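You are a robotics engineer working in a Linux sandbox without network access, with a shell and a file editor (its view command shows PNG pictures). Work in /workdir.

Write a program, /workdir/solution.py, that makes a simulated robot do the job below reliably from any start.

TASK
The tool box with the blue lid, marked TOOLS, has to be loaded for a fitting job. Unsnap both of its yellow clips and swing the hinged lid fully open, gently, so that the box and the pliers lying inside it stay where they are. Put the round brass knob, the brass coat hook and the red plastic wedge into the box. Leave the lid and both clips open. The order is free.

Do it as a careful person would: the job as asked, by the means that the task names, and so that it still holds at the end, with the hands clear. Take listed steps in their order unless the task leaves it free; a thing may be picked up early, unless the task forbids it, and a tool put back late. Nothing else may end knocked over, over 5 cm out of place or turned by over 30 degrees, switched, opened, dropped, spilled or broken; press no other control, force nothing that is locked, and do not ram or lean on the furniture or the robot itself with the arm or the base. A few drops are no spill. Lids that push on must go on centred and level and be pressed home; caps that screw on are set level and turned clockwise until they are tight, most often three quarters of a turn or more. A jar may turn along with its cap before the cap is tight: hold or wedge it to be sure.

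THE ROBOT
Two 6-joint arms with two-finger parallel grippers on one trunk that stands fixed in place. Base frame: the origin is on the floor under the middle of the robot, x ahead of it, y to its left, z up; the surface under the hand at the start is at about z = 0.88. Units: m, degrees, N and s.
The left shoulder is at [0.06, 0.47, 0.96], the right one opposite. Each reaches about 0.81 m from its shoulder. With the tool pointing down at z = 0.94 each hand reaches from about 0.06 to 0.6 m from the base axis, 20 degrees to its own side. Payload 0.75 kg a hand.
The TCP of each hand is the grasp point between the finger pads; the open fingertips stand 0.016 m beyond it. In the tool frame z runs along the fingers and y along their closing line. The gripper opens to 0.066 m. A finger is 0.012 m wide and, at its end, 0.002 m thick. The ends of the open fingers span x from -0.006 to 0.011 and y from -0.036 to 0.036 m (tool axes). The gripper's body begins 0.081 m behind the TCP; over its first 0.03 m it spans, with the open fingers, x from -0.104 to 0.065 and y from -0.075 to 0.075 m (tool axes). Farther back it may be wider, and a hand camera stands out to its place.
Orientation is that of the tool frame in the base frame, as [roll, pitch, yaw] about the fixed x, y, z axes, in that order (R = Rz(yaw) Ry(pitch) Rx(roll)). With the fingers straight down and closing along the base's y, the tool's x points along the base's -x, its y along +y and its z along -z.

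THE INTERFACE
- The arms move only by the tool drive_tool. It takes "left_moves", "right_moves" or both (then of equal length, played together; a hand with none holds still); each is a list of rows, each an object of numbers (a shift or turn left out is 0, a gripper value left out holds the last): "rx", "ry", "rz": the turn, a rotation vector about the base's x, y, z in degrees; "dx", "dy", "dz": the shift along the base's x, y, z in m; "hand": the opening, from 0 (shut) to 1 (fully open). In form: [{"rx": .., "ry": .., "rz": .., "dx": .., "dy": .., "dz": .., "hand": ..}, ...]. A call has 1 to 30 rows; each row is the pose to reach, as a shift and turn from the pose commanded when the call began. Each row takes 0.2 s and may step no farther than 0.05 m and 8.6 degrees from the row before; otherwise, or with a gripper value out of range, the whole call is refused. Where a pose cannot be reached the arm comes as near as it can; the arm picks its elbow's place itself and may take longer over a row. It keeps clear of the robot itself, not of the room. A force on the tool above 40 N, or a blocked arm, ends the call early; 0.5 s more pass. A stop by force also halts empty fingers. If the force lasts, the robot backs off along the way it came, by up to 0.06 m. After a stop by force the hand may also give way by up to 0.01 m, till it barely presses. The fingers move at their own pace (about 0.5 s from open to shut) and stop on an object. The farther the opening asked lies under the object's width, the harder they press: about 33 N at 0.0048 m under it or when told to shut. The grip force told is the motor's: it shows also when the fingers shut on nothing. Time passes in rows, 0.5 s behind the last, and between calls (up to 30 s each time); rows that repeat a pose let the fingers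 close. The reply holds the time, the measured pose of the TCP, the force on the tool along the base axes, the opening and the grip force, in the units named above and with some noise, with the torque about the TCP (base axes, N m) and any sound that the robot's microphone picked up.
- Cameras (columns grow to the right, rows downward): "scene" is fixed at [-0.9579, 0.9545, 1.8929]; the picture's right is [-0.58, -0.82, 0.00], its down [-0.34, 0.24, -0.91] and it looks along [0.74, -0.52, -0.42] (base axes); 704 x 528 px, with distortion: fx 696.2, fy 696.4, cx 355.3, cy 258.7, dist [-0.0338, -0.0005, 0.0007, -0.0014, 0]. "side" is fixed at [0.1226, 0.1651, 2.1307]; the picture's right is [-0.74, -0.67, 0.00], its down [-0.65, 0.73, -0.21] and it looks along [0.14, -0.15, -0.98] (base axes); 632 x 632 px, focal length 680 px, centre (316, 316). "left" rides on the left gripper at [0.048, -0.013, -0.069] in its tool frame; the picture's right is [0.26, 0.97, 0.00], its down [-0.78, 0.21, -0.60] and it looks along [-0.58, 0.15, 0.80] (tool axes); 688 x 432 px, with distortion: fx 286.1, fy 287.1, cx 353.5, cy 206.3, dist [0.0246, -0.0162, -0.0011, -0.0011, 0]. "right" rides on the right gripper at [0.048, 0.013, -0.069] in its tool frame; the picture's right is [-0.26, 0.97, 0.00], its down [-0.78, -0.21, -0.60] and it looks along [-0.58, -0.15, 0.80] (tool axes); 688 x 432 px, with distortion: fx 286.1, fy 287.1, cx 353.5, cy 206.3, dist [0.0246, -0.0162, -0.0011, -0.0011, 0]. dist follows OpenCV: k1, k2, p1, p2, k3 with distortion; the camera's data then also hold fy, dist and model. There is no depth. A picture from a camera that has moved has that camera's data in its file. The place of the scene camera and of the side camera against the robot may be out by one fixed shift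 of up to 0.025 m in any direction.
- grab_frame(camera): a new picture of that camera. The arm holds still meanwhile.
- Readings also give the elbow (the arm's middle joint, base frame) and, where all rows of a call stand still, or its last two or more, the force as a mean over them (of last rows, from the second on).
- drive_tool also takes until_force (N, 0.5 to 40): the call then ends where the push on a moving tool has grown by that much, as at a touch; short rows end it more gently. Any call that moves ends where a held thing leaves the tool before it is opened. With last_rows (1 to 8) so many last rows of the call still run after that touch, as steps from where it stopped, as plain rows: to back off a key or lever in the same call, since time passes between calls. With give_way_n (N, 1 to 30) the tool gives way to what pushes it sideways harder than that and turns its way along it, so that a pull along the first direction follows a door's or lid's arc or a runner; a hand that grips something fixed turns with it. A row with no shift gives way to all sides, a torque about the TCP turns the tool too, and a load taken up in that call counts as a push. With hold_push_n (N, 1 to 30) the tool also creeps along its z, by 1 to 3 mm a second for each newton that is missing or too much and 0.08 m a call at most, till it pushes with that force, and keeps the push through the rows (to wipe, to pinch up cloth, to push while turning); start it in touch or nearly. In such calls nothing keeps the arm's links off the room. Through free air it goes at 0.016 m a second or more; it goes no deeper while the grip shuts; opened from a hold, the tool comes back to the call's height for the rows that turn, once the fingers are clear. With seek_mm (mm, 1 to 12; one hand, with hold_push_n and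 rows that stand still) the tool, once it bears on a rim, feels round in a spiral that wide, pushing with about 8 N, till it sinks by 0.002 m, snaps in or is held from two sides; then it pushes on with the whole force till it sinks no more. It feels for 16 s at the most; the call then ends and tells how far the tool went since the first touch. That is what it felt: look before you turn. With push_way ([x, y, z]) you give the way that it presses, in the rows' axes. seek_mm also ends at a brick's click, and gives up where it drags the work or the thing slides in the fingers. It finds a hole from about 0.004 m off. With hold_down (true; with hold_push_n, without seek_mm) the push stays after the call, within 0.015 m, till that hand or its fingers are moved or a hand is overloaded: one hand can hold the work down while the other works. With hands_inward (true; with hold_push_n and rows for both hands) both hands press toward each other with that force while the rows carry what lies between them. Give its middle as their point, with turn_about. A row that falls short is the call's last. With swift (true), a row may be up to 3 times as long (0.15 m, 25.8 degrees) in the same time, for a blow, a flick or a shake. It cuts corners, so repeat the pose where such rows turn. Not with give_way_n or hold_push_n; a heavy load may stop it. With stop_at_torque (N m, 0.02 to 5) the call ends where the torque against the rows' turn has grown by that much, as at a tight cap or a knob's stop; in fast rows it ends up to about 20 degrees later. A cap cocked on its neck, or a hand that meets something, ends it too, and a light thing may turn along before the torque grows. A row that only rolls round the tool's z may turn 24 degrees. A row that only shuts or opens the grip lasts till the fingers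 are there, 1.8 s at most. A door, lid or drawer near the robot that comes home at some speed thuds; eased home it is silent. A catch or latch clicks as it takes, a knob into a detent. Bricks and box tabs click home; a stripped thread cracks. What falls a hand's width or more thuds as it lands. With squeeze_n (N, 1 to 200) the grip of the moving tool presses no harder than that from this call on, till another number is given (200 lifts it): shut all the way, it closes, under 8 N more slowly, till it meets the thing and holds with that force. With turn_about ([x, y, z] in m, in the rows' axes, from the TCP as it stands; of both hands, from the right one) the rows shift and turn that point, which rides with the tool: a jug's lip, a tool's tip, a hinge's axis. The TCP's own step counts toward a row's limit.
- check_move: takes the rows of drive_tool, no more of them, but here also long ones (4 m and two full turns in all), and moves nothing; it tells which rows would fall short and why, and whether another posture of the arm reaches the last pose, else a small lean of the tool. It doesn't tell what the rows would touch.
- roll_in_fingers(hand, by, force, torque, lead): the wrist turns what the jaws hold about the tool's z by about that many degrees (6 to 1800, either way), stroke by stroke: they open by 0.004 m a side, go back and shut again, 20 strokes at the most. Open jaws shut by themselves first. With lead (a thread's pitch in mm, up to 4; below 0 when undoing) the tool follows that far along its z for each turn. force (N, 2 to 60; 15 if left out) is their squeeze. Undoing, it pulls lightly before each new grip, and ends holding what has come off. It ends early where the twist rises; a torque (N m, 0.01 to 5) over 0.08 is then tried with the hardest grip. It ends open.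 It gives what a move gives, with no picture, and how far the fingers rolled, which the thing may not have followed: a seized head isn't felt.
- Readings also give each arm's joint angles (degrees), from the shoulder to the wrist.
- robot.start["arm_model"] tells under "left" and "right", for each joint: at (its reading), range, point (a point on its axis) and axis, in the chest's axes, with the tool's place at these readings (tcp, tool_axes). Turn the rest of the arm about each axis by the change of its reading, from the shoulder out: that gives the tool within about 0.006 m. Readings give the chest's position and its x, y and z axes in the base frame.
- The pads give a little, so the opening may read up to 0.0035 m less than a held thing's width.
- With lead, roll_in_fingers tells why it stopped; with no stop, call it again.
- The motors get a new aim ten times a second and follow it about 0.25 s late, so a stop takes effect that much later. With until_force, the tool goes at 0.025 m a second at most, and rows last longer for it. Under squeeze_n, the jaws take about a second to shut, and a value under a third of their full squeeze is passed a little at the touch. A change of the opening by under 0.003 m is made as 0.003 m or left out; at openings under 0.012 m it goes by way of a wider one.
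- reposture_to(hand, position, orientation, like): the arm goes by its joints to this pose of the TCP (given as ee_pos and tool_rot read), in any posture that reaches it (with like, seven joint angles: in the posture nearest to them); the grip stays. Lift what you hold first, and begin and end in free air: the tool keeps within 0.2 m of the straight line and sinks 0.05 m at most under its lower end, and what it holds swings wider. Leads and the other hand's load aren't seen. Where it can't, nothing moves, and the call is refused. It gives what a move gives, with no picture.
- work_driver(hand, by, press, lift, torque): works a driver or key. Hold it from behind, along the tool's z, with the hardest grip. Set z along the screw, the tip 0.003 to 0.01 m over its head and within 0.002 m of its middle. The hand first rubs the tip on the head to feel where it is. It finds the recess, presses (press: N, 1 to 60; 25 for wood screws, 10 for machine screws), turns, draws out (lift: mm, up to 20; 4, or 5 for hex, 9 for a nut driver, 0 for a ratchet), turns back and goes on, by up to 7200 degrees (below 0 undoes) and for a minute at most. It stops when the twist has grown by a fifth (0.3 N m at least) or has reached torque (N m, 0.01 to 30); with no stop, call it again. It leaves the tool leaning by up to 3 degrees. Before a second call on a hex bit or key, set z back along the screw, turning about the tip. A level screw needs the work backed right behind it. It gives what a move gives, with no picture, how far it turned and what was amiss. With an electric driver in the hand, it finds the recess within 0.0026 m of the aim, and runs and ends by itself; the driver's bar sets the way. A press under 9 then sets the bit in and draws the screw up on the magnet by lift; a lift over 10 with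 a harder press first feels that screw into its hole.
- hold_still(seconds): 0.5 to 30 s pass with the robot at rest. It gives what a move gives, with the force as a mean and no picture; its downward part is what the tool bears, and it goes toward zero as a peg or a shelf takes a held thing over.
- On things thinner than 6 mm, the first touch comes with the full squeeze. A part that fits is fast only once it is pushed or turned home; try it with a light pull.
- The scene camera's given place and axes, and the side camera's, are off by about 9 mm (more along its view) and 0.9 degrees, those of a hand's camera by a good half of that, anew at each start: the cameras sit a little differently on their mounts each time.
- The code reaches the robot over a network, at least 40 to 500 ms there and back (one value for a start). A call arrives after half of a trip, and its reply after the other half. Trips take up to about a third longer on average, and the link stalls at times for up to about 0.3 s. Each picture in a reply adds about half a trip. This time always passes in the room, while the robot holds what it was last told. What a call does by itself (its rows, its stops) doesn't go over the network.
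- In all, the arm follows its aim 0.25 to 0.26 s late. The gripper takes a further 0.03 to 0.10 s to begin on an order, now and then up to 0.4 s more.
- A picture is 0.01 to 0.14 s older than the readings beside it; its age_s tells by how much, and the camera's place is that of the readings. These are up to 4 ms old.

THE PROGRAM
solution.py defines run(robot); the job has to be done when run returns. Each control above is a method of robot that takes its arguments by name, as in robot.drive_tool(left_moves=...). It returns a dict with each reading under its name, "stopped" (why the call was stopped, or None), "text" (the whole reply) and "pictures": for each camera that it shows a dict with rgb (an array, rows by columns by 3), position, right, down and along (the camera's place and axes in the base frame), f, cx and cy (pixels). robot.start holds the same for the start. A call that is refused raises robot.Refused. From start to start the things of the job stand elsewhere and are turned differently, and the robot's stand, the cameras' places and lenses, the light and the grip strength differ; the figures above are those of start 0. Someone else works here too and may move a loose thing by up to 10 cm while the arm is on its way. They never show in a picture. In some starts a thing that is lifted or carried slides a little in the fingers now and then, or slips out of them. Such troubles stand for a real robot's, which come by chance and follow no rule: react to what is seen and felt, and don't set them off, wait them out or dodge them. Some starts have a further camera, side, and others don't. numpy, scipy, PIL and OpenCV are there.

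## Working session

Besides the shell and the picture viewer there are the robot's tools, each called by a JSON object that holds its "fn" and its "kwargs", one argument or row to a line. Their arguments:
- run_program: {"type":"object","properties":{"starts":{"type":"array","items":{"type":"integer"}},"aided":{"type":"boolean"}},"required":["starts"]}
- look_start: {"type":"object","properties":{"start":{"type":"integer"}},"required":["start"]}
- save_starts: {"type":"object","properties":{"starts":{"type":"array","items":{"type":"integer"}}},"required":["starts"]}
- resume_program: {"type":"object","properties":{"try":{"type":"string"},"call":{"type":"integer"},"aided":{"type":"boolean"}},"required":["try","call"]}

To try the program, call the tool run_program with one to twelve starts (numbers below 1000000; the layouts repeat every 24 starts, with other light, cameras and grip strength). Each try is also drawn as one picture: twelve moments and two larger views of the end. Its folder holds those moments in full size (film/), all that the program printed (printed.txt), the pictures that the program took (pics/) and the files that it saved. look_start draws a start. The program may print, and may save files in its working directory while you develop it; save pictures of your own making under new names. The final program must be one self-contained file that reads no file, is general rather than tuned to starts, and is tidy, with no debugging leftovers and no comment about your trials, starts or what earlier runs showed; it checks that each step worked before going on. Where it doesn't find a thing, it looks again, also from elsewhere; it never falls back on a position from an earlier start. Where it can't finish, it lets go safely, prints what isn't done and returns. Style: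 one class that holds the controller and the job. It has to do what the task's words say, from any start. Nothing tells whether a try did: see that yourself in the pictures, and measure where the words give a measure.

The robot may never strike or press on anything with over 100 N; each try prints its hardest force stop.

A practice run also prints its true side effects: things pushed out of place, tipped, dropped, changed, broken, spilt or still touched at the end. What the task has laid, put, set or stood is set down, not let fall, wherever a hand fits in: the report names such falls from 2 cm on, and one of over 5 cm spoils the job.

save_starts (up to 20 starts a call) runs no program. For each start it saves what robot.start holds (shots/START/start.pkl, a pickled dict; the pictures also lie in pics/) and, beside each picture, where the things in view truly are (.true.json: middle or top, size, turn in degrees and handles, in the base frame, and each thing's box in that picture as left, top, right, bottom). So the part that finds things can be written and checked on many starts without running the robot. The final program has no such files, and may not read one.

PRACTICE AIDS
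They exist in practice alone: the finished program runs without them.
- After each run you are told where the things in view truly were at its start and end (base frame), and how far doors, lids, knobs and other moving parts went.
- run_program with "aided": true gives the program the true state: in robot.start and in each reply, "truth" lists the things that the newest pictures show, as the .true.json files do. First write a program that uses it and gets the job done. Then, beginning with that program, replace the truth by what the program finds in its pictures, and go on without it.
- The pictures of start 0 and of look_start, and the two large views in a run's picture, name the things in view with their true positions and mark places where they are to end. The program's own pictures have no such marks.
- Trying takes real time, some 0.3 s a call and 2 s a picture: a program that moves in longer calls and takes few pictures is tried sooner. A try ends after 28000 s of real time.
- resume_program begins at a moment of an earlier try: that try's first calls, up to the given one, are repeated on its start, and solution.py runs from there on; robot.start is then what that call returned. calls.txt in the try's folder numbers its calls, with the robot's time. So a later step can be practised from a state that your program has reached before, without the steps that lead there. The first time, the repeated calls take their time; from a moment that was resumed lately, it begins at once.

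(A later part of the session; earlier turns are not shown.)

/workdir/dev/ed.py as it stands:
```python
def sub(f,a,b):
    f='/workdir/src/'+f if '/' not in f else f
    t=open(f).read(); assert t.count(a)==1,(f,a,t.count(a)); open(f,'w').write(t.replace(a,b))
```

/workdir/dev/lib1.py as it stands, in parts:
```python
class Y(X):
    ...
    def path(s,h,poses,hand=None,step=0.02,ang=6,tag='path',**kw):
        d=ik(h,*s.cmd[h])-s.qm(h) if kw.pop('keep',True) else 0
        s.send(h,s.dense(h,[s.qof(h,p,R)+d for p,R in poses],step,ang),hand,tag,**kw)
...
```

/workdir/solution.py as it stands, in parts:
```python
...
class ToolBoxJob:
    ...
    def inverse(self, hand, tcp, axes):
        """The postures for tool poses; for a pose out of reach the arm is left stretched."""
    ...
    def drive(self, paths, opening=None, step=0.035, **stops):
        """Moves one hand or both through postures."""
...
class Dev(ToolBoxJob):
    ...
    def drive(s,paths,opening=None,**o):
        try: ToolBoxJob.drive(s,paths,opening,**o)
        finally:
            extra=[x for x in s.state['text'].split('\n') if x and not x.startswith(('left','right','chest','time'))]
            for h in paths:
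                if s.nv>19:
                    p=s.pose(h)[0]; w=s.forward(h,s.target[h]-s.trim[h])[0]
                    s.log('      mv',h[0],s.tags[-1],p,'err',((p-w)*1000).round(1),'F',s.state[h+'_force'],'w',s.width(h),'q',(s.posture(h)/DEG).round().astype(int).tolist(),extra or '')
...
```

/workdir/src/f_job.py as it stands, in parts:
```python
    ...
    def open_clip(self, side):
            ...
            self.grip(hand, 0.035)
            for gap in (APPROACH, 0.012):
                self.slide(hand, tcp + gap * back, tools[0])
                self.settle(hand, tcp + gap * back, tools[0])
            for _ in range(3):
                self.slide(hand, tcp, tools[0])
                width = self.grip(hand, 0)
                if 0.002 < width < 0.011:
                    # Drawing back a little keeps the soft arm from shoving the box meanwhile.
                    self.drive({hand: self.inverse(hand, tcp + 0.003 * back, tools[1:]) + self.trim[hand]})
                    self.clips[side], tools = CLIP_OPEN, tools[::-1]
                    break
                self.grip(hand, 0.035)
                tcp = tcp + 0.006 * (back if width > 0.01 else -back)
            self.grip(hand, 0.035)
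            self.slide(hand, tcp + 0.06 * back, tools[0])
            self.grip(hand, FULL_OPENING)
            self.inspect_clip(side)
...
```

{"fn": "run_program", "kwargs": {
  "starts": [10,34,58,490,130,9],
  "aided": true
}}

```text
start 10: the program ran to its end; ended at 162 s after 89 calls; force stops 0; side effects: none; picture: runs/029_start10/film.png
truly, at the start (base frame, m): tool box left latch middle [0.386, -0.08, 1.006], turned to 0.0 degrees (shut 0.0, open 90.0); tool box right latch middle [0.386, -0.32, 1.006], turned to 0.0 degrees (shut 0.0, open 90.0); tool box lid middle [0.503, -0.2, 1.048], turned to -0.0 degrees (shut 0.0, open 100.0); cabinet knob middle [0.441, -0.534, 0.892], turned -91.0 degrees; tool box middle [0.505, -0.2, 0.96], turned -90.0 degrees; coat hook middle [0.351, 0.111, 0.887], turned 25.0 degrees; levelling wedge middle [0.592, -0.609, 0.887], turned 78.0 degrees; screw cup middle [0.465, 0.36, 0.92], turned -90.0 degrees; parts cup middle [0.42, -0.76, 0.92], turned -90.0 degrees; large shelf pin middle [0.665, -0.346, 1.324], turned 97.0 degrees; small angle bracket drawer middle [0.717, -0.486, 1.1], slid to 0.0 (shut 0.0, open 0.111); tiny wire connector drawer middle [0.717, 0.374, 1.202], slid to 0.0 (shut 0.0, open 0.111); tiny metric fluted dowel drawer middle [0.717, 0.374, 1.1], slid to 0.0 (shut 0.0, open 0.111); small metric wall anchor drawer middle [0.717, -0.486, 1.034], slid to -0.0 (shut 0.0, open 0.111); large angle bracket drawer middle [0.717, -0.582, 1.1], slid to 0.0 (shut 0.0, open 0.111); large inch fluted dowel drawer middle [0.717, -0.344, 1.202], slid to -0.0 (shut 0.0, open 0.111)
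truly, at the end (base frame, m): tool box left latch middle [0.385, -0.074, 1.0], turned to 90.0 degrees (shut 0.0, open 90.0); tool box right latch middle [0.383, -0.326, 1.0], turned to 90.0 degrees (shut 0.0, open 90.0); tool box lid middle [0.616, -0.202, 1.145], turned to 90.8 degrees (shut 0.0, open 100.0); cabinet knob middle [0.441, -0.534, 0.892], turned -91.0 degrees; tool box middle [0.503, -0.201, 0.96], turned -90.0 degrees; coat hook middle [0.351, 0.111, 0.887], turned 25.0 degrees; levelling wedge middle [0.592, -0.609, 0.887], turned 78.0 degrees; screw cup middle [0.465, 0.36, 0.92], turned -90.0 degrees; parts cup middle [0.42, -0.76, 0.92], turned -90.0 degrees; large shelf pin middle [0.665, -0.346, 1.324], turned 97.0 degrees; small angle bracket drawer middle [0.717, -0.486, 1.1], slid to 0.0 (shut 0.0, open 0.111); tiny wire connector drawer middle [0.717, 0.374, 1.202], slid to 0.0 (shut 0.0, open 0.111); tiny metric fluted dowel drawer middle [0.717, 0.374, 1.1], slid to 0.0 (shut 0.0, open 0.111); small metric wall anchor drawer middle [0.717, -0.486, 1.034], slid to -0.0 (shut 0.0, open 0.111); large angle bracket drawer middle [0.717, -0.582, 1.1], slid to 0.0 (shut 0.0, open 0.111); large inch fluted dowel drawer middle [0.717, -0.344, 1.202], slid to -0.0 (shut 0.0, open 0.111)
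truly, parts that move: tool box left latch turns from 0 (shut) to 90 (open) degrees: 0 at the start, 0 to 90 on the way, 90 at the end; tool box right latch turns from 0 (shut) to 90 (open) degrees: 0 at the start, 0 to 90 on the way, 90 at the end; tool box lid turns from 0 (shut) to 100 (open) degrees: -0 at the start, -0 to 90.8 on the way, 90.8 at the end; small angle bracket drawer slides from 0 (shut) to 111 (open) mm: 0 at the start, 0 to 0 on the way, 0 at the end; tiny wire connector drawer slides from 0 (shut) to 111 (open) mm: 0 at the start, 0 to 0 on the way, 0 at the end; tiny metric fluted dowel drawer slides from 0 (shut) to 111 (open) mm: 0 at the start, 0 to 0 on the way, 0 at the end; small metric wall anchor drawer slides from 0 (shut) to 111 (open) mm: -0 at the start, -0 to -0 on the way, -0 at the end; large angle bracket drawer slides from 0 (shut) to 111 (open) mm: 0 at the start, 0 to 0 on the way, 0 at the end
The box is open and loaded.

start 34: the program ran to its end; ended at 158 s after 91 calls; force stops 0; side effects: none; picture: runs/029_start34/film.png
truly, at the start (base frame, m): tool box left latch middle [0.386, -0.08, 1.006], turned to 0.0 degrees (shut 0.0, open 90.0); tool box right latch middle [0.386, -0.32, 1.006], turned to 0.0 degrees (shut 0.0, open 90.0); tool box lid middle [0.503, -0.2, 1.048], turned to -0.0 degrees (shut 0.0, open 100.0); cabinet knob middle [0.441, -0.534, 0.892], turned -91.0 degrees; tool box middle [0.505, -0.2, 0.96], turned -90.0 degrees; coat hook middle [0.351, 0.111, 0.887], turned 25.0 degrees; levelling wedge middle [0.592, -0.609, 0.887], turned 78.0 degrees; screw cup middle [0.465, 0.36, 0.92], turned -90.0 degrees; tiny bed bolt middle [0.667, -0.353, 1.092], turned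 86.0 degrees; parts cup middle [0.42, -0.76, 0.92], turned -90.0 degrees; small angle bracket drawer middle [0.717, -0.486, 1.1], slid to 0.0 (shut 0.0, open 0.111); tiny wire connector drawer middle [0.717, 0.374, 1.202], slid to 0.0 (shut 0.0, open 0.111); tiny metric fluted dowel drawer middle [0.717, 0.374, 1.1], slid to 0.0 (shut 0.0, open 0.111); small metric wall anchor drawer middle [0.717, -0.486, 1.034], slid to -0.0 (shut 0.0, open 0.111); large angle bracket drawer middle [0.717, -0.582, 1.1], slid to 0.0 (shut 0.0, open 0.111); large inch fluted dowel drawer middle [0.717, -0.344, 1.202], slid to -0.0 (shut 0.0, open 0.111)
truly, at the end (base frame, m): tool box left latch middle [0.384, -0.075, 1.0], turned to 90.0 degrees (shut 0.0, open 90.0); tool box right latch middle [0.384, -0.327, 1.0], turned to 90.0 degrees (shut 0.0, open 90.0); tool box lid middle [0.616, -0.201, 1.145], turned to 90.9 degrees (shut 0.0, open 100.0); cabinet knob middle [0.441, -0.534, 0.892], turned -91.0 degrees; tool box middle [0.503, -0.201, 0.96], turned -90.0 degrees; coat hook middle [0.351, 0.111, 0.887], turned 25.0 degrees; levelling wedge middle [0.592, -0.609, 0.887], turned 78.0 degrees; screw cup middle [0.465, 0.36, 0.92], turned -90.0 degrees; tiny bed bolt middle [0.667, -0.353, 1.092], turned 86.0 degrees; parts cup middle [0.42, -0.76, 0.92], turned -90.0 degrees; small angle bracket drawer middle [0.717, -0.486, 1.1], slid to 0.0 (shut 0.0, open 0.111); tiny wire connector drawer middle [0.717, 0.374, 1.202], slid to 0.0 (shut 0.0, open 0.111); tiny metric fluted dowel drawer middle [0.717, 0.374, 1.1], slid to 0.0 (shut 0.0, open 0.111); large angle bracket drawer middle [0.717, -0.582, 1.1], slid to 0.0 (shut 0.0, open 0.111); small metric wall anchor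 drawer middle [0.717, -0.486, 1.034], slid to -0.0 (shut 0.0, open 0.111); large inch fluted dowel drawer middle [0.717, -0.344, 1.202], slid to -0.0 (shut 0.0, open 0.111)
truly, parts that move: tool box left latch turns from 0 (shut) to 90 (open) degrees: 0 at the start, 0 to 90 on the way, 90 at the end; tool box right latch turns from 0 (shut) to 90 (open) degrees: 0 at the start, 0 to 90 on the way, 90 at the end; tool box lid turns from 0 (shut) to 100 (open) degrees: -0 at the start, -0 to 90.9 on the way, 90.9 at the end; small angle bracket drawer slides from 0 (shut) to 111 (open) mm: 0 at the start, 0 to 0 on the way, 0 at the end; tiny wire connector drawer slides from 0 (shut) to 111 (open) mm: 0 at the start, 0 to 0 on the way, 0 at the end; tiny metric fluted dowel drawer slides from 0 (shut) to 111 (open) mm: 0 at the start, 0 to 0 on the way, 0 at the end; small metric wall anchor drawer slides from 0 (shut) to 111 (open) mm: -0 at the start, -0 to -0 on the way, -0 at the end; large angle bracket drawer slides from 0 (shut) to 111 (open) mm: 0 at the start, 0 to 0 on the way, 0 at the end
The box is open and loaded.

start 58: the program ran to its end; ended at 169 s after 89 calls; force stops 0; side effects: none; picture: runs/029_start58/film.png
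truly, at the start (base frame, m): tool box left latch middle [0.386, -0.08, 1.006], turned to 0.0 degrees (shut 0.0, open 90.0); tool box right latch middle [0.386, -0.32, 1.006], turned to 0.0 degrees (shut 0.0, open 90.0); tool box lid middle [0.503, -0.2, 1.048], turned to -0.0 degrees (shut 0.0, open 100.0); cabinet knob middle [0.441, -0.534, 0.892], turned -91.0 degrees; tool box middle [0.505, -0.2, 0.96], turned -90.0 degrees; coat hook middle [0.351, 0.111, 0.887], turned 25.0 degrees; levelling wedge middle [0.592, -0.609, 0.887], turned 78.0 degrees; screw cup middle [0.465, 0.36, 0.92], turned -90.0 degrees; parts cup middle [0.42, -0.76, 0.92], turned -90.0 degrees; small angle bracket drawer middle [0.717, -0.486, 1.1], slid to 0.0 (shut 0.0, open 0.111); tiny wire connector drawer middle [0.717, 0.374, 1.202], slid to 0.0 (shut 0.0, open 0.111); tiny metric fluted dowel drawer middle [0.717, 0.374, 1.1], slid to 0.0 (shut 0.0, open 0.111); small metric wall anchor drawer middle [0.717, -0.486, 1.034], slid to -0.0 (shut 0.0, open 0.111); large angle bracket drawer middle [0.717, -0.582, 1.1], slid to 0.0 (shut 0.0, open 0.111); large inch fluted dowel drawer middle [0.717, -0.344, 1.202], slid to -0.0 (shut 0.0, open 0.111); small metric wire connector middle [0.695, -0.651, 1.096], turned -92.0 degrees
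truly, at the end (base frame, m): tool box left latch middle [0.384, -0.072, 1.0], turned to 90.0 degrees (shut 0.0, open 90.0); tool box right latch middle [0.381, -0.324, 1.0], turned to 90.0 degrees (shut 0.0, open 90.0); tool box lid middle [0.616, -0.201, 1.145], turned to 91.2 degrees (shut 0.0, open 100.0); cabinet knob middle [0.441, -0.534, 0.892], turned -91.0 degrees; tool box middle [0.501, -0.199, 0.96], turned -91.0 degrees; coat hook middle [0.351, 0.111, 0.887], turned 25.0 degrees; levelling wedge middle [0.592, -0.609, 0.887], turned 78.0 degrees; screw cup middle [0.465, 0.36, 0.92], turned -90.0 degrees; parts cup middle [0.42, -0.76, 0.92], turned -90.0 degrees; small angle bracket drawer middle [0.717, -0.486, 1.1], slid to 0.0 (shut 0.0, open 0.111); large angle bracket drawer middle [0.717, -0.582, 1.1], slid to 0.0 (shut 0.0, open 0.111); small metric wall anchor drawer middle [0.717, -0.486, 1.034], slid to -0.0 (shut 0.0, open 0.111); tiny wire connector drawer middle [0.717, 0.374, 1.202], slid to 0.0 (shut 0.0, open 0.111); small metric wire connector middle [0.695, -0.651, 1.096], turned -92.0 degrees; tiny metric fluted dowel drawer middle [0.717, 0.374, 1.1], slid to 0.0 (shut 0.0, open 0.111); large inch fluted dowel drawer middle [0.717, -0.344, 1.202], slid to -0.0 (shut 0.0, open 0.111)
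truly, parts that move: tool box left latch turns from 0 (shut) to 90 (open) degrees: 0 at the start, 0 to 90 on the way, 90 at the end; tool box right latch turns from 0 (shut) to 90 (open) degrees: 0 at the start, 0 to 90 on the way, 90 at the end; tool box lid turns from 0 (shut) to 100 (open) degrees: -0 at the start, -0 to 91.2 on the way, 91.2 at the end; small angle bracket drawer slides from 0 (shut) to 111 (open) mm: 0 at the start, 0 to 0 on the way, 0 at the end; tiny wire connector drawer slides from 0 (shut) to 111 (open) mm: 0 at the start, 0 to 0 on the way, 0 at the end; tiny metric fluted dowel drawer slides from 0 (shut) to 111 (open) mm: 0 at the start, 0 to 0 on the way, 0 at the end; small metric wall anchor drawer slides from 0 (shut) to 111 (open) mm: -0 at the start, -0 to -0 on the way, -0 at the end; large angle bracket drawer slides from 0 (shut) to 111 (open) mm: 0 at the start, 0 to 0 on the way, 0 at the end
The box is open and loaded.

start 490: the program ran to its end; ended at 180 s after 90 calls; force stops 0; side effects: none; picture: runs/029_start490/film.png
truly, at the start (base frame, m): tool box left latch middle [0.386, -0.08, 1.006], turned to 0.0 degrees (shut 0.0, open 90.0); tool box right latch middle [0.386, -0.32, 1.006], turned to 0.0 degrees (shut 0.0, open 90.0); tool box lid middle [0.503, -0.2, 1.048], turned to -0.0 degrees (shut 0.0, open 100.0); cabinet knob middle [0.441, -0.534, 0.892], turned -91.0 degrees; tool box middle [0.505, -0.2, 0.96], turned -90.0 degrees; coat hook middle [0.351, 0.111, 0.887], turned 25.0 degrees; levelling wedge middle [0.592, -0.609, 0.887], turned 78.0 degrees; screw cup middle [0.465, 0.36, 0.92], turned -90.0 degrees; large angle bracket middle [0.685, -0.565, 1.102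], turned 9.0 degrees; parts cup middle [0.42, -0.76, 0.92], turned -90.0 degrees; large angle bracket middle [0.683, -0.601, 1.102], turned -172.0 degrees; small angle bracket drawer middle [0.717, -0.486, 1.1], slid to 0.0 (shut 0.0, open 0.111); tiny wire connector drawer middle [0.717, 0.374, 1.202], slid to 0.0 (shut 0.0, open 0.111); tiny metric fluted dowel drawer middle [0.717, 0.374, 1.1], slid to 0.0 (shut 0.0, open 0.111); large metric shelf pin middle [0.668, -0.575, 0.959], turned 95.0 degrees; small metric wall anchor drawer middle [0.717, -0.486, 1.034], slid to -0.0 (shut 0.0, open 0.111)
truly, at the end (base frame, m): tool box left latch middle [0.382, -0.074, 1.0], turned to 90.0 degrees (shut 0.0, open 90.0); tool box right latch middle [0.381, -0.326, 1.0], turned to 90.0 degrees (shut 0.0, open 90.0); tool box lid middle [0.615, -0.202, 1.145], turned to 91.5 degrees (shut 0.0, open 100.0); cabinet knob middle [0.441, -0.534, 0.892], turned -91.0 degrees; tool box middle [0.5, -0.201, 0.96], turned -90.0 degrees; coat hook middle [0.351, 0.111, 0.887], turned 25.0 degrees; levelling wedge middle [0.592, -0.609, 0.887], turned 78.0 degrees; screw cup middle [0.465, 0.36, 0.92], turned -90.0 degrees; large angle bracket middle [0.685, -0.565, 1.102], turned 9.0 degrees; parts cup middle [0.42, -0.76, 0.92], turned -90.0 degrees; large angle bracket middle [0.683, -0.601, 1.102], turned -172.0 degrees; small angle bracket drawer middle [0.717, -0.486, 1.1], slid to 0.0 (shut 0.0, open 0.111); large metric shelf pin middle [0.668, -0.575, 0.959], turned 95.0 degrees; tiny wire connector drawer middle [0.717, 0.374, 1.202], slid to 0.0 (shut 0.0, open 0.111); large angle bracket drawer middle [0.717, -0.582, 1.1], slid to 0.0 (shut 0.0, open 0.111); small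 metric wall anchor drawer middle [0.717, -0.486, 1.034], slid to -0.0 (shut 0.0, open 0.111)
truly, parts that move: tool box left latch turns from 0 (shut) to 90 (open) degrees: 0 at the start, 0 to 90 on the way, 90 at the end; tool box right latch turns from 0 (shut) to 90 (open) degrees: 0 at the start, 0 to 90 on the way, 90 at the end; tool box lid turns from 0 (shut) to 100 (open) degrees: -0 at the start, -0 to 91.5 on the way, 91.5 at the end; small angle bracket drawer slides from 0 (shut) to 111 (open) mm: 0 at the start, 0 to 0 on the way, 0 at the end; tiny wire connector drawer slides from 0 (shut) to 111 (open) mm: 0 at the start, 0 to 0 on the way, 0 at the end; tiny metric fluted dowel drawer slides from 0 (shut) to 111 (open) mm: 0 at the start, 0 to 0 on the way, 0 at the end; small metric wall anchor drawer slides from 0 (shut) to 111 (open) mm: -0 at the start, -0 to -0 on the way, -0 at the end; tiny inch hex nut drawer slides from 0 (shut) to 111 (open) mm: 0 at the start, 0 to 0 on the way, 0 at the end
The box is open and loaded.

start 130: the program ran to its end; ended at 193 s after 96 calls; force stops 0; side effects: none; picture: runs/029_start130/film.png
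truly, at the start (base frame, m): tool box left latch middle [0.386, -0.08, 1.006], turned to 0.0 degrees (shut 0.0, open 90.0); tool box right latch middle [0.386, -0.32, 1.006], turned to 0.0 degrees (shut 0.0, open 90.0); tool box lid middle [0.503, -0.2, 1.048], turned to -0.0 degrees (shut 0.0, open 100.0); cabinet knob middle [0.441, -0.534, 0.892], turned -91.0 degrees; tool box middle [0.505, -0.2, 0.96], turned -90.0 degrees; coat hook middle [0.351, 0.111, 0.887], turned 25.0 degrees; levelling wedge middle [0.592, -0.609, 0.887], turned 78.0 degrees; screw cup middle [0.465, 0.36, 0.92], turned -90.0 degrees; tiny bed bolt middle [0.667, -0.353, 1.092], turned 86.0 degrees; parts cup middle [0.42, -0.76, 0.92], turned -90.0 degrees; small angle bracket drawer middle [0.717, -0.486, 1.1], slid to 0.0 (shut 0.0, open 0.111); tiny wire connector drawer middle [0.717, 0.374, 1.202], slid to 0.0 (shut 0.0, open 0.111); tiny metric fluted dowel drawer middle [0.717, 0.374, 1.1], slid to 0.0 (shut 0.0, open 0.111); small metric wall anchor drawer middle [0.717, -0.486, 1.034], slid to -0.0 (shut 0.0, open 0.111); large angle bracket drawer middle [0.717, -0.582, 1.1], slid to 0.0 (shut 0.0, open 0.111); large inch fluted dowel drawer middle [0.717, -0.344, 1.202], slid to -0.0 (shut 0.0, open 0.111)
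truly, at the end (base frame, m): tool box left latch middle [0.384, -0.076, 1.0], turned to 90.0 degrees (shut 0.0, open 90.0); tool box right latch middle [0.384, -0.329, 1.0], turned to 90.0 degrees (shut 0.0, open 90.0); tool box lid middle [0.617, -0.202, 1.145], turned to 90.8 degrees (shut 0.0, open 100.0); cabinet knob middle [0.441, -0.534, 0.892], turned -91.0 degrees; tool box middle [0.503, -0.202, 0.96], turned -90.0 degrees; coat hook middle [0.351, 0.111, 0.887], turned 25.0 degrees; levelling wedge middle [0.592, -0.609, 0.887], turned 78.0 degrees; screw cup middle [0.465, 0.36, 0.92], turned -90.0 degrees; tiny bed bolt middle [0.667, -0.353, 1.092], turned 86.0 degrees; parts cup middle [0.42, -0.76, 0.92], turned -90.0 degrees; small angle bracket drawer middle [0.717, -0.486, 1.1], slid to 0.0 (shut 0.0, open 0.111); tiny wire connector drawer middle [0.717, 0.374, 1.202], slid to 0.0 (shut 0.0, open 0.111); large angle bracket drawer middle [0.717, -0.582, 1.1], slid to 0.0 (shut 0.0, open 0.111); small metric wall anchor drawer middle [0.717, -0.486, 1.034], slid to -0.0 (shut 0.0, open 0.111); tiny metric fluted dowel drawer middle [0.717, 0.374, 1.1], slid to 0.0 (shut 0.0, open 0.111); large inch fluted dowel drawer middle [0.717, -0.344, 1.202], slid to -0.0 (shut 0.0, open 0.111)
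truly, parts that move: tool box left latch turns from 0 (shut) to 90 (open) degrees: 0 at the start, 0 to 90 on the way, 90 at the end; tool box right latch turns from 0 (shut) to 90 (open) degrees: 0 at the start, 0 to 90 on the way, 90 at the end; tool box lid turns from 0 (shut) to 100 (open) degrees: -0 at the start, -0 to 90.9 on the way, 90.8 at the end; small angle bracket drawer slides from 0 (shut) to 111 (open) mm: 0 at the start, 0 to 0 on the way, 0 at the end; tiny wire connector drawer slides from 0 (shut) to 111 (open) mm: 0 at the start, 0 to 0 on the way, 0 at the end; tiny metric fluted dowel drawer slides from 0 (shut) to 111 (open) mm: 0 at the start, 0 to 0 on the way, 0 at the end; small metric wall anchor drawer slides from 0 (shut) to 111 (open) mm: -0 at the start, -0 to -0 on the way, -0 at the end; large angle bracket drawer slides from 0 (shut) to 111 (open) mm: 0 at the start, 0 to 0 on the way, 0 at the end
The box is open and loaded.

start 9: the program ran to its end; ended at 173 s after 90 calls; force stops 0; side effects: none; picture: runs/029_start9/film.png
truly, at the start (base frame, m): tool box left latch middle [0.253, 0.17, 1.006], turned to 0.0 degrees (shut 0.0, open 90.0); tool box right latch middle [0.253, -0.07, 1.006], turned to 0.0 degrees (shut 0.0, open 90.0); tool box lid middle [0.37, 0.05, 1.048], turned to -0.0 degrees (shut 0.0, open 100.0); cabinet knob middle [0.335, -0.294, 0.892], turned 89.0 degrees; tool box middle [0.372, 0.05, 0.96], turned -90.0 degrees; coat hook middle [0.405, 0.409, 0.887], turned -62.0 degrees; levelling wedge middle [0.451, -0.27, 0.887], turned -52.0 degrees; parts cup middle [0.37, -0.51, 0.92], turned -90.0 degrees; screw cup middle [0.332, 0.61, 0.92], turned -90.0 degrees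; small door bumper middle [0.641, 0.528, 1.259], turned 86.0 degrees; large angle bracket middle [0.635, -0.315, 1.102], turned 9.0 degrees; large angle bracket middle [0.633, -0.351, 1.102], turned -172.0 degrees; medium wire connector drawer middle [0.667, 0.432, 1.202], slid to 0.0 (shut 0.0, open 0.111); medium metric fluted dowel drawer middle [0.667, 0.432, 1.1], slid to -0.0 (shut 0.0, open 0.111); small wire connector drawer middle [0.667, 0.528, 1.202], slid to 0.0 (shut 0.0, open 0.111); small metric wire connector drawer middle [0.667, -0.428, 1.1], slid to 0.0 (shut 0.0, open 0.111)
truly, at the end (base frame, m): tool box left latch middle [0.25, 0.176, 1.0], turned to 90.0 degrees (shut 0.0, open 90.0); tool box right latch middle [0.251, -0.076, 1.0], turned to 90.0 degrees (shut 0.0, open 90.0); tool box lid middle [0.5, 0.052, 1.143], turned to 100.0 degrees (shut 0.0, open 100.0); cabinet knob middle [0.335, -0.294, 0.892], turned 89.0 degrees; tool box middle [0.37, 0.051, 0.96], turned -90.0 degrees; coat hook middle [0.405, 0.409, 0.887], turned -62.0 degrees; levelling wedge middle [0.451, -0.27, 0.887], turned -52.0 degrees; pliers middle [0.362, 0.05, 0.893], turned -90.0 degrees; parts cup middle [0.37, -0.51, 0.92], turned -90.0 degrees; screw cup middle [0.332, 0.61, 0.92], turned -90.0 degrees; small door bumper middle [0.641, 0.528, 1.259], turned 86.0 degrees; medium wire connector drawer middle [0.667, 0.432, 1.202], slid to 0.0 (shut 0.0, open 0.111); medium metric fluted dowel drawer middle [0.667, 0.432, 1.1], slid to -0.0 (shut 0.0, open 0.111); large angle bracket middle [0.633, -0.351, 1.102], turned -172.0 degrees; large angle bracket middle [0.635, -0.315, 1.102], turned 9.0 degrees; small wire connector drawer middle [0.667, 0.528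, 1.202], slid to 0.0 (shut 0.0, open 0.111)
truly, parts that move: tool box left latch turns from 0 (shut) to 90 (open) degrees: 0 at the start, 0 to 90 on the way, 90 at the end; tool box right latch turns from 0 (shut) to 90 (open) degrees: 0 at the start, 0 to 90 on the way, 90 at the end; tool box lid turns from 0 (shut) to 100 (open) degrees: -0 at the start, -0 to 100 on the way, 100 at the end; medium wire connector drawer slides from 0 (shut) to 111 (open) mm: 0 at the start, 0 to 0 on the way, 0 at the end; medium metric fluted dowel drawer slides from 0 (shut) to 111 (open) mm: -0 at the start, -0 to -0 on the way, -0 at the end; small wire connector drawer slides from 0 (shut) to 111 (open) mm: 0 at the start, 0 to 0 on the way, 0 at the end; small metric wire connector drawer slides from 0 (shut) to 111 (open) mm: 0 at the start, 0 to 0 on the way, 0 at the end; small door bumper drawer slides from 0 (shut) to 111 (open) mm: -0 at the start, -0 to -0 on the way, -0 at the end
The box is open and loaded.
```

```bash
cd /workdir && python3 - <<'E'
import sys; sys.path.insert(0,'dev')
from ed import sub
sub('f_job.py','''keeps the soft arm from shoving the box meanwhile.
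                    self.drive({hand: self.inverse(hand, tcp + 0.003 * back''','''keeps the soft arm from shoving the box toward the drawers.
                    self.drive({hand: self.inverse(hand, tcp + 0.002 * back''')
from PIL import Image, ImageDraw
import os
d='runs/024_start490/pics/'
n=sorted(f for f in os.listdir(d) if f.endswith('png'))
n=[f for f in n if int(f[:3])>105]
print(len(n),n)
W=Image.new('RGB',(344*5,216*((len(n)+4)//5)))
for i,k in enumerate(n):
    im=Image.open(d+k).resize((344,216)); ImageDraw.Draw(im).text((3,3),k,fill=(0,255,0)); W.paste(im,((i%5)*344,(i//5)*216))
W.save('/tmp/m.png')
E
cat src/*.py > solution.py
```

```text
26 ['109_right.png', '112_right.png', '116_left.png', '126_right.png', '131_right.png', '142_left.png', '145_right.png', '149_left.png', '158_right.png', '161_right.png', '177_right.png', '180_right.png', '184_right.png', '192_right.png', '198_right.png', '202_right.png', '214_right.png', '216_right.png', '221_right.png', '227_left.png', '230_right.png', '233_right.png', '238_right.png', '242_right.png', '254_right.png', '257_right.png']
```

View /tmp/m.png

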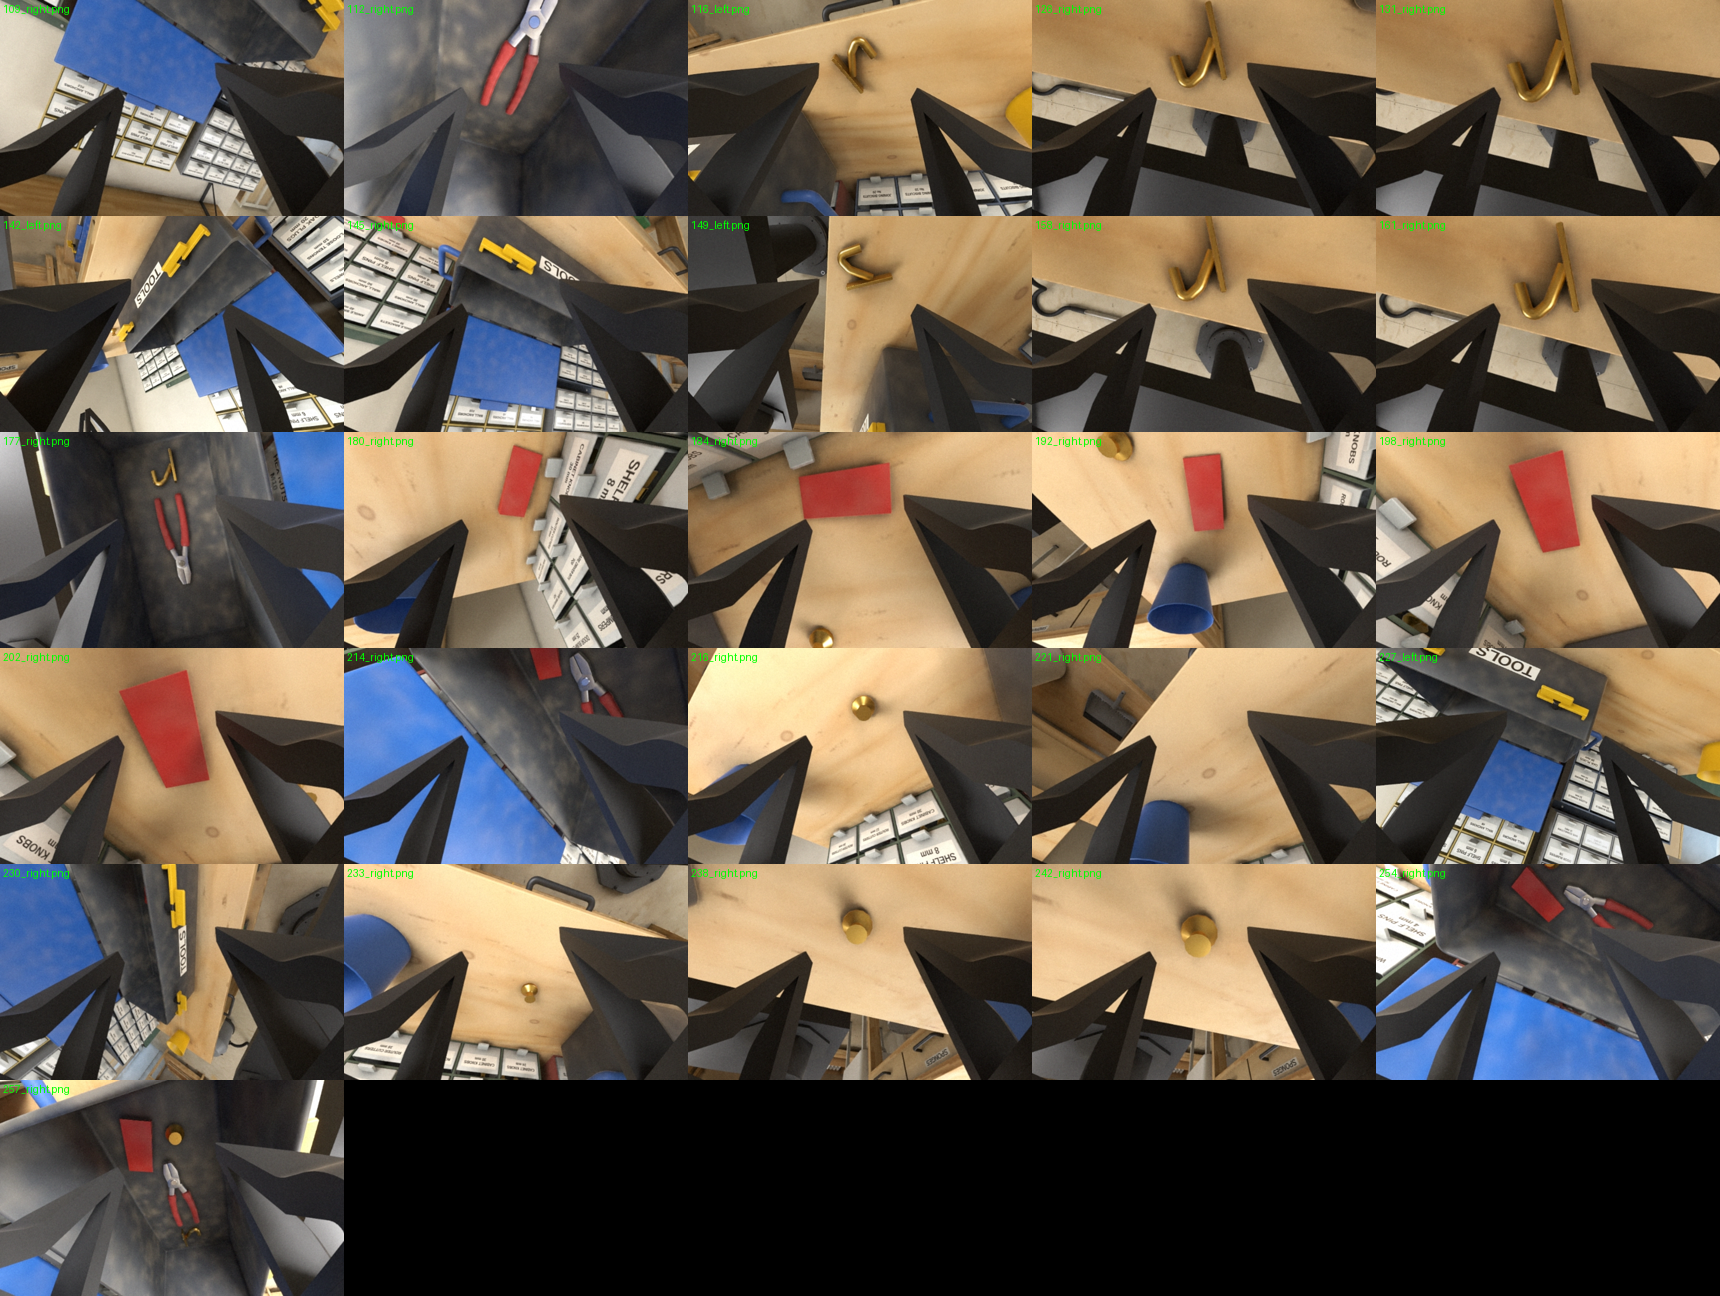

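{"fn": "run_program", "kwargs": {
  "starts": [726,727,728,731,732,734,735,737,738,740,742,743]
}}

```text
start 726: the program ran to its end; ended at 292 s after 151 calls; force stops 0; side effects: none; picture: runs/030_start726/film.png
truly, at the start (base frame, m): tool box left latch middle [0.291, 0.063, 1.006], turned to 0.0 degrees (shut 0.0, open 90.0); tool box right latch middle [0.291, -0.177, 1.006], turned to 0.0 degrees (shut 0.0, open 90.0); tool box lid middle [0.408, -0.057, 1.048], turned to -0.0 degrees (shut 0.0, open 100.0); cabinet knob middle [0.35, -0.367, 0.892], turned 28.0 degrees; tool box middle [0.41, -0.057, 0.96], turned -90.0 degrees; coat hook middle [0.327, 0.283, 0.887], turned 98.0 degrees; levelling wedge middle [0.45, -0.431, 0.887], turned 102.0 degrees; screw cup middle [0.37, 0.503, 0.92], turned -90.0 degrees; parts cup middle [0.37, -0.56, 0.92], turned -90.0 degrees; large angle bracket middle [0.635, -0.365, 1.102], turned 9.0 degrees; large angle bracket middle [0.633, -0.401, 1.102], turned -172.0 degrees; small wire connector drawer middle [0.667, 0.478, 1.202], slid to 0.0 (shut 0.0, open 0.111); small metric fluted dowel drawer middle [0.667, 0.478, 1.1], slid to 0.0 (shut 0.0, open 0.111); small metric wire connector drawer middle [0.667, -0.478, 1.1], slid to 0.0 (shut 0.0, open 0.111); medium wire connector drawer middle [0.667, 0.382, 1.202], slid to 0.0 (shut 0.0, open 0.111); tiny wire connector drawer middle [0.667, 0.574, 1.202], slid to 0.0 (shut 0.0, open 0.111)
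truly, at the end (base frame, m): tool box left latch middle [0.291, 0.069, 1.0], turned to 90.0 degrees (shut 0.0, open 90.0); tool box right latch middle [0.292, -0.183, 1.0], turned to 90.0 degrees (shut 0.0, open 90.0); tool box lid middle [0.541, -0.057, 1.143], turned to 100.0 degrees (shut 0.0, open 100.0); cabinet knob middle [0.391, 0.071, 0.897], turned 10.0 degrees; tool box middle [0.41, -0.057, 0.96], turned -90.0 degrees; coat hook middle [0.451, 0.069, 0.892], turned -133.0 degrees; levelling wedge middle [0.445, -0.179, 0.892], turned 57.0 degrees; pliers middle [0.403, -0.058, 0.893], turned -90.0 degrees; screw cup middle [0.37, 0.503, 0.92], turned -90.0 degrees; parts cup middle [0.37, -0.56, 0.92], turned -90.0 degrees; large angle bracket middle [0.635, -0.365, 1.102], turned 9.0 degrees; large angle bracket middle [0.633, -0.401, 1.102], turned -172.0 degrees; small metric wire connector drawer middle [0.667, -0.478, 1.1], slid to 0.0 (shut 0.0, open 0.111); small wire connector drawer middle [0.667, 0.478, 1.202], slid to 0.0 (shut 0.0, open 0.111); small metric fluted dowel drawer middle [0.667, 0.478, 1.1], slid to 0.0 (shut 0.0, open 0.111); large angle bracket drawer middle [0.667, -0.382, 1.1], slid to 0.0 (shut 0.0, open 0.111)
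truly, parts that move: tool box left latch turns from 0 (shut) to 90 (open) degrees: 0 at the start, 0 to 90 on the way, 90 at the end; tool box right latch turns from 0 (shut) to 90 (open) degrees: 0 at the start, 0 to 90 on the way, 90 at the end; tool box lid turns from 0 (shut) to 100 (open) degrees: -0 at the start, -0 to 100 on the way, 100 at the end; small wire connector drawer slides from 0 (shut) to 111 (open) mm: 0 at the start, 0 to 0 on the way, 0 at the end; small metric fluted dowel drawer slides from 0 (shut) to 111 (open) mm: 0 at the start, 0 to 0 on the way, 0 at the end; small metric wire connector drawer slides from 0 (shut) to 111 (open) mm: 0 at the start, 0 to 0 on the way, 0 at the end; medium wire connector drawer slides from 0 (shut) to 111 (open) mm: 0 at the start, 0 to 0 on the way, 0 at the end; tiny wire connector drawer slides from 0 (shut) to 111 (open) mm: 0 at the start, 0 to 0 on the way, 0 at the end
The box is open and loaded.

start 727: the program ran to its end; ended at 332 s after 149 calls; force stops 0; side effects: none; picture: runs/030_start727/film.png
truly, at the start (base frame, m): tool box left latch middle [0.291, 0.214, 1.006], turned to 0.0 degrees (shut 0.0, open 90.0); tool box right latch middle [0.291, -0.026, 1.006], turned to 0.0 degrees (shut 0.0, open 90.0); tool box lid middle [0.408, 0.094, 1.048], turned to -0.0 degrees (shut 0.0, open 100.0); cabinet knob middle [0.44, -0.215, 0.892], turned -141.0 degrees; tool box middle [0.41, 0.094, 0.96], turned -90.0 degrees; coat hook middle [0.303, 0.406, 0.887], turned 174.0 degrees; levelling wedge middle [0.371, -0.304, 0.887], turned 13.0 degrees; parts cup middle [0.37, -0.51, 0.92], turned -90.0 degrees; screw cup middle [0.37, 0.654, 0.92], turned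 -90.0 degrees; large angle bracket middle [0.635, -0.315, 1.102], turned 9.0 degrees; medium wire connector drawer middle [0.667, 0.432, 1.202], slid to 0.0 (shut 0.0, open 0.111); medium metric fluted dowel drawer middle [0.667, 0.432, 1.1], slid to -0.0 (shut 0.0, open 0.111); small metric wire connector drawer middle [0.667, -0.428, 1.1], slid to 0.0 (shut 0.0, open 0.111); small wire connector drawer middle [0.667, 0.528, 1.202], slid to 0.0 (shut 0.0, open 0.111); large metric wire connector drawer middle [0.667, -0.524, 1.1], slid to 0.0 (shut 0.0, open 0.111); small metric fluted dowel drawer middle [0.667, 0.528, 1.1], slid to 0.0 (shut 0.0, open 0.111)
truly, at the end (base frame, m): tool box left latch middle [0.289, 0.218, 1.0], turned to 90.0 degrees (shut 0.0, open 90.0); tool box right latch middle [0.292, -0.035, 1.0], turned to 90.0 degrees (shut 0.0, open 90.0); tool box lid middle [0.54, 0.094, 1.143], turned to 100.0 degrees (shut 0.0, open 100.0); cabinet knob middle [0.47, 0.065, 0.897], turned 142.0 degrees; tool box middle [0.409, 0.093, 0.96], turned -89.0 degrees; coat hook middle [0.406, 0.229, 0.892], turned 88.0 degrees; levelling wedge middle [0.462, -0.011, 0.892], turned 91.0 degrees; pliers middle [0.402, 0.092, 0.893], turned -89.0 degrees; parts cup middle [0.37, -0.51, 0.92], turned -90.0 degrees; screw cup middle [0.37, 0.654, 0.92], turned -90.0 degrees; medium wire connector drawer middle [0.667, 0.432, 1.202], slid to 0.0 (shut 0.0, open 0.111); large angle bracket middle [0.635, -0.315, 1.102], turned 9.0 degrees; medium metric fluted dowel drawer middle [0.667, 0.432, 1.1], slid to -0.0 (shut 0.0, open 0.111); small wire connector drawer middle [0.667, 0.528, 1.202], slid to 0.0 (shut 0.0, open 0.111); small metric fluted dowel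 drawer middle [0.667, 0.528, 1.1], slid to 0.0 (shut 0.0, open 0.111); small metric wire connector drawer middle [0.667, -0.428, 1.1], slid to 0.0 (shut 0.0, open 0.111)
truly, parts that move: tool box left latch turns from 0 (shut) to 90 (open) degrees: 0 at the start, 0 to 90 on the way, 90 at the end; tool box right latch turns from 0 (shut) to 90 (open) degrees: 0 at the start, 0 to 90 on the way, 90 at the end; tool box lid turns from 0 (shut) to 100 (open) degrees: -0 at the start, -0 to 100 on the way, 100 at the end; medium wire connector drawer slides from 0 (shut) to 111 (open) mm: 0 at the start, 0 to 0 on the way, 0 at the end; medium metric fluted dowel drawer slides from 0 (shut) to 111 (open) mm: -0 at the start, -0 to -0 on the way, -0 at the end; small metric wire connector drawer slides from 0 (shut) to 111 (open) mm: 0 at the start, 0 to 0 on the way, 0 at the end; small wire connector drawer slides from 0 (shut) to 111 (open) mm: 0 at the start, 0 to 0 on the way, 0 at the end; large metric wire connector drawer slides from 0 (shut) to 111 (open) mm: 0 at the start, 0 to 0 on the way, 0 at the end
The box is open and loaded.

start 728: the program ran to its end; ended at 388 s after 162 calls; force stops 0; side effects: none; picture: runs/030_start728/film.png
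truly, at the start (base frame, m): tool box left latch middle [0.232, 0.07, 1.006], turned to 0.0 degrees (shut 0.0, open 90.0); tool box right latch middle [0.232, -0.17, 1.006], turned to 0.0 degrees (shut 0.0, open 90.0); tool box lid middle [0.349, -0.05, 1.048], turned to -0.0 degrees (shut 0.0, open 100.0); cabinet knob middle [0.282, -0.353, 0.892], turned 7.0 degrees; tool box middle [0.351, -0.05, 0.96], turned -90.0 degrees; coat hook middle [0.327, 0.326, 0.887], turned 19.0 degrees; levelling wedge middle [0.46, -0.4, 0.887], turned 56.0 degrees; screw cup middle [0.311, 0.51, 0.92], turned -90.0 degrees; parts cup middle [0.37, -0.61, 0.92], turned -90.0 degrees; small wire connector drawer middle [0.667, 0.428, 1.202], slid to 0.0 (shut 0.0, open 0.111); tiny wire connector drawer middle [0.667, 0.524, 1.202], slid to 0.0 (shut 0.0, open 0.111); large angle bracket drawer middle [0.667, -0.432, 1.1], slid to 0.0 (shut 0.0, open 0.111); small metric fluted dowel drawer middle [0.667, 0.428, 1.1], slid to 0.0 (shut 0.0, open 0.111); tiny metric fluted dowel drawer middle [0.667, 0.524, 1.1], slid to 0.0 (shut 0.0, open 0.111); small metric wire connector drawer middle [0.667, -0.528, 1.1], slid to 0.0 (shut 0.0, open 0.111); medium loose tenon middle [0.636, 0.352, 1.025], turned -7.0 degrees
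truly, at the end (base frame, m): tool box left latch middle [0.227, 0.071, 1.0], turned to 90.0 degrees (shut 0.0, open 90.0); tool box right latch middle [0.231, -0.181, 1.0], turned to 90.0 degrees (shut 0.0, open 90.0); tool box lid middle [0.478, -0.051, 1.143], turned to 100.0 degrees (shut 0.0, open 100.0); cabinet knob middle [0.326, -0.184, 0.897], turned 162.0 degrees; tool box middle [0.348, -0.053, 0.96], turned -89.0 degrees; coat hook middle [0.354, 0.075, 0.892], turned 89.0 degrees; levelling wedge middle [0.392, -0.171, 0.892], turned 65.0 degrees; pliers middle [0.34, -0.054, 0.893], turned -89.0 degrees; screw cup middle [0.311, 0.51, 0.92], turned -90.0 degrees; parts cup middle [0.37, -0.61, 0.92], turned -90.0 degrees; large angle bracket drawer middle [0.667, -0.432, 1.1], slid to 0.0 (shut 0.0, open 0.111); small metric wire connector drawer middle [0.667, -0.528, 1.1], slid to 0.0 (shut 0.0, open 0.111); small wire connector drawer middle [0.667, 0.428, 1.202], slid to 0.0 (shut 0.0, open 0.111); tiny wire connector drawer middle [0.667, 0.524, 1.202], slid to 0.0 (shut 0.0, open 0.111); small metric fluted dowel drawer middle [0.667, 0.428, 1.1], slid to 0.0 (shut 0.0, open 0.111); tiny metric fluted dowel drawer middle [0.667, 0.524, 1.1], slid to 0.0 (shut 0.0, open 0.111)
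truly, parts that move: tool box left latch turns from 0 (shut) to 90 (open) degrees: 0 at the start, 0 to 90 on the way, 90 at the end; tool box right latch turns from 0 (shut) to 90 (open) degrees: 0 at the start, 0 to 90 on the way, 90 at the end; tool box lid turns from 0 (shut) to 100 (open) degrees: -0 at the start, -0 to 100 on the way, 100 at the end; small wire connector drawer slides from 0 (shut) to 111 (open) mm: 0 at the start, 0 to 0 on the way, 0 at the end; tiny wire connector drawer slides from 0 (shut) to 111 (open) mm: 0 at the start, 0 to 0 on the way, 0 at the end; large angle bracket drawer slides from 0 (shut) to 111 (open) mm: 0 at the start, 0 to 0 on the way, 0 at the end; small metric fluted dowel drawer slides from 0 (shut) to 111 (open) mm: 0 at the start, 0 to 0 on the way, 0 at the end; tiny metric fluted dowel drawer slides from 0 (shut) to 111 (open) mm: 0 at the start, 0 to 0 on the way, 0 at the end
The box is open and loaded.

start 731: the program ran to its end; ended at 295 s after 161 calls; force stops 0; side effects: none; picture: runs/030_start731/film.png
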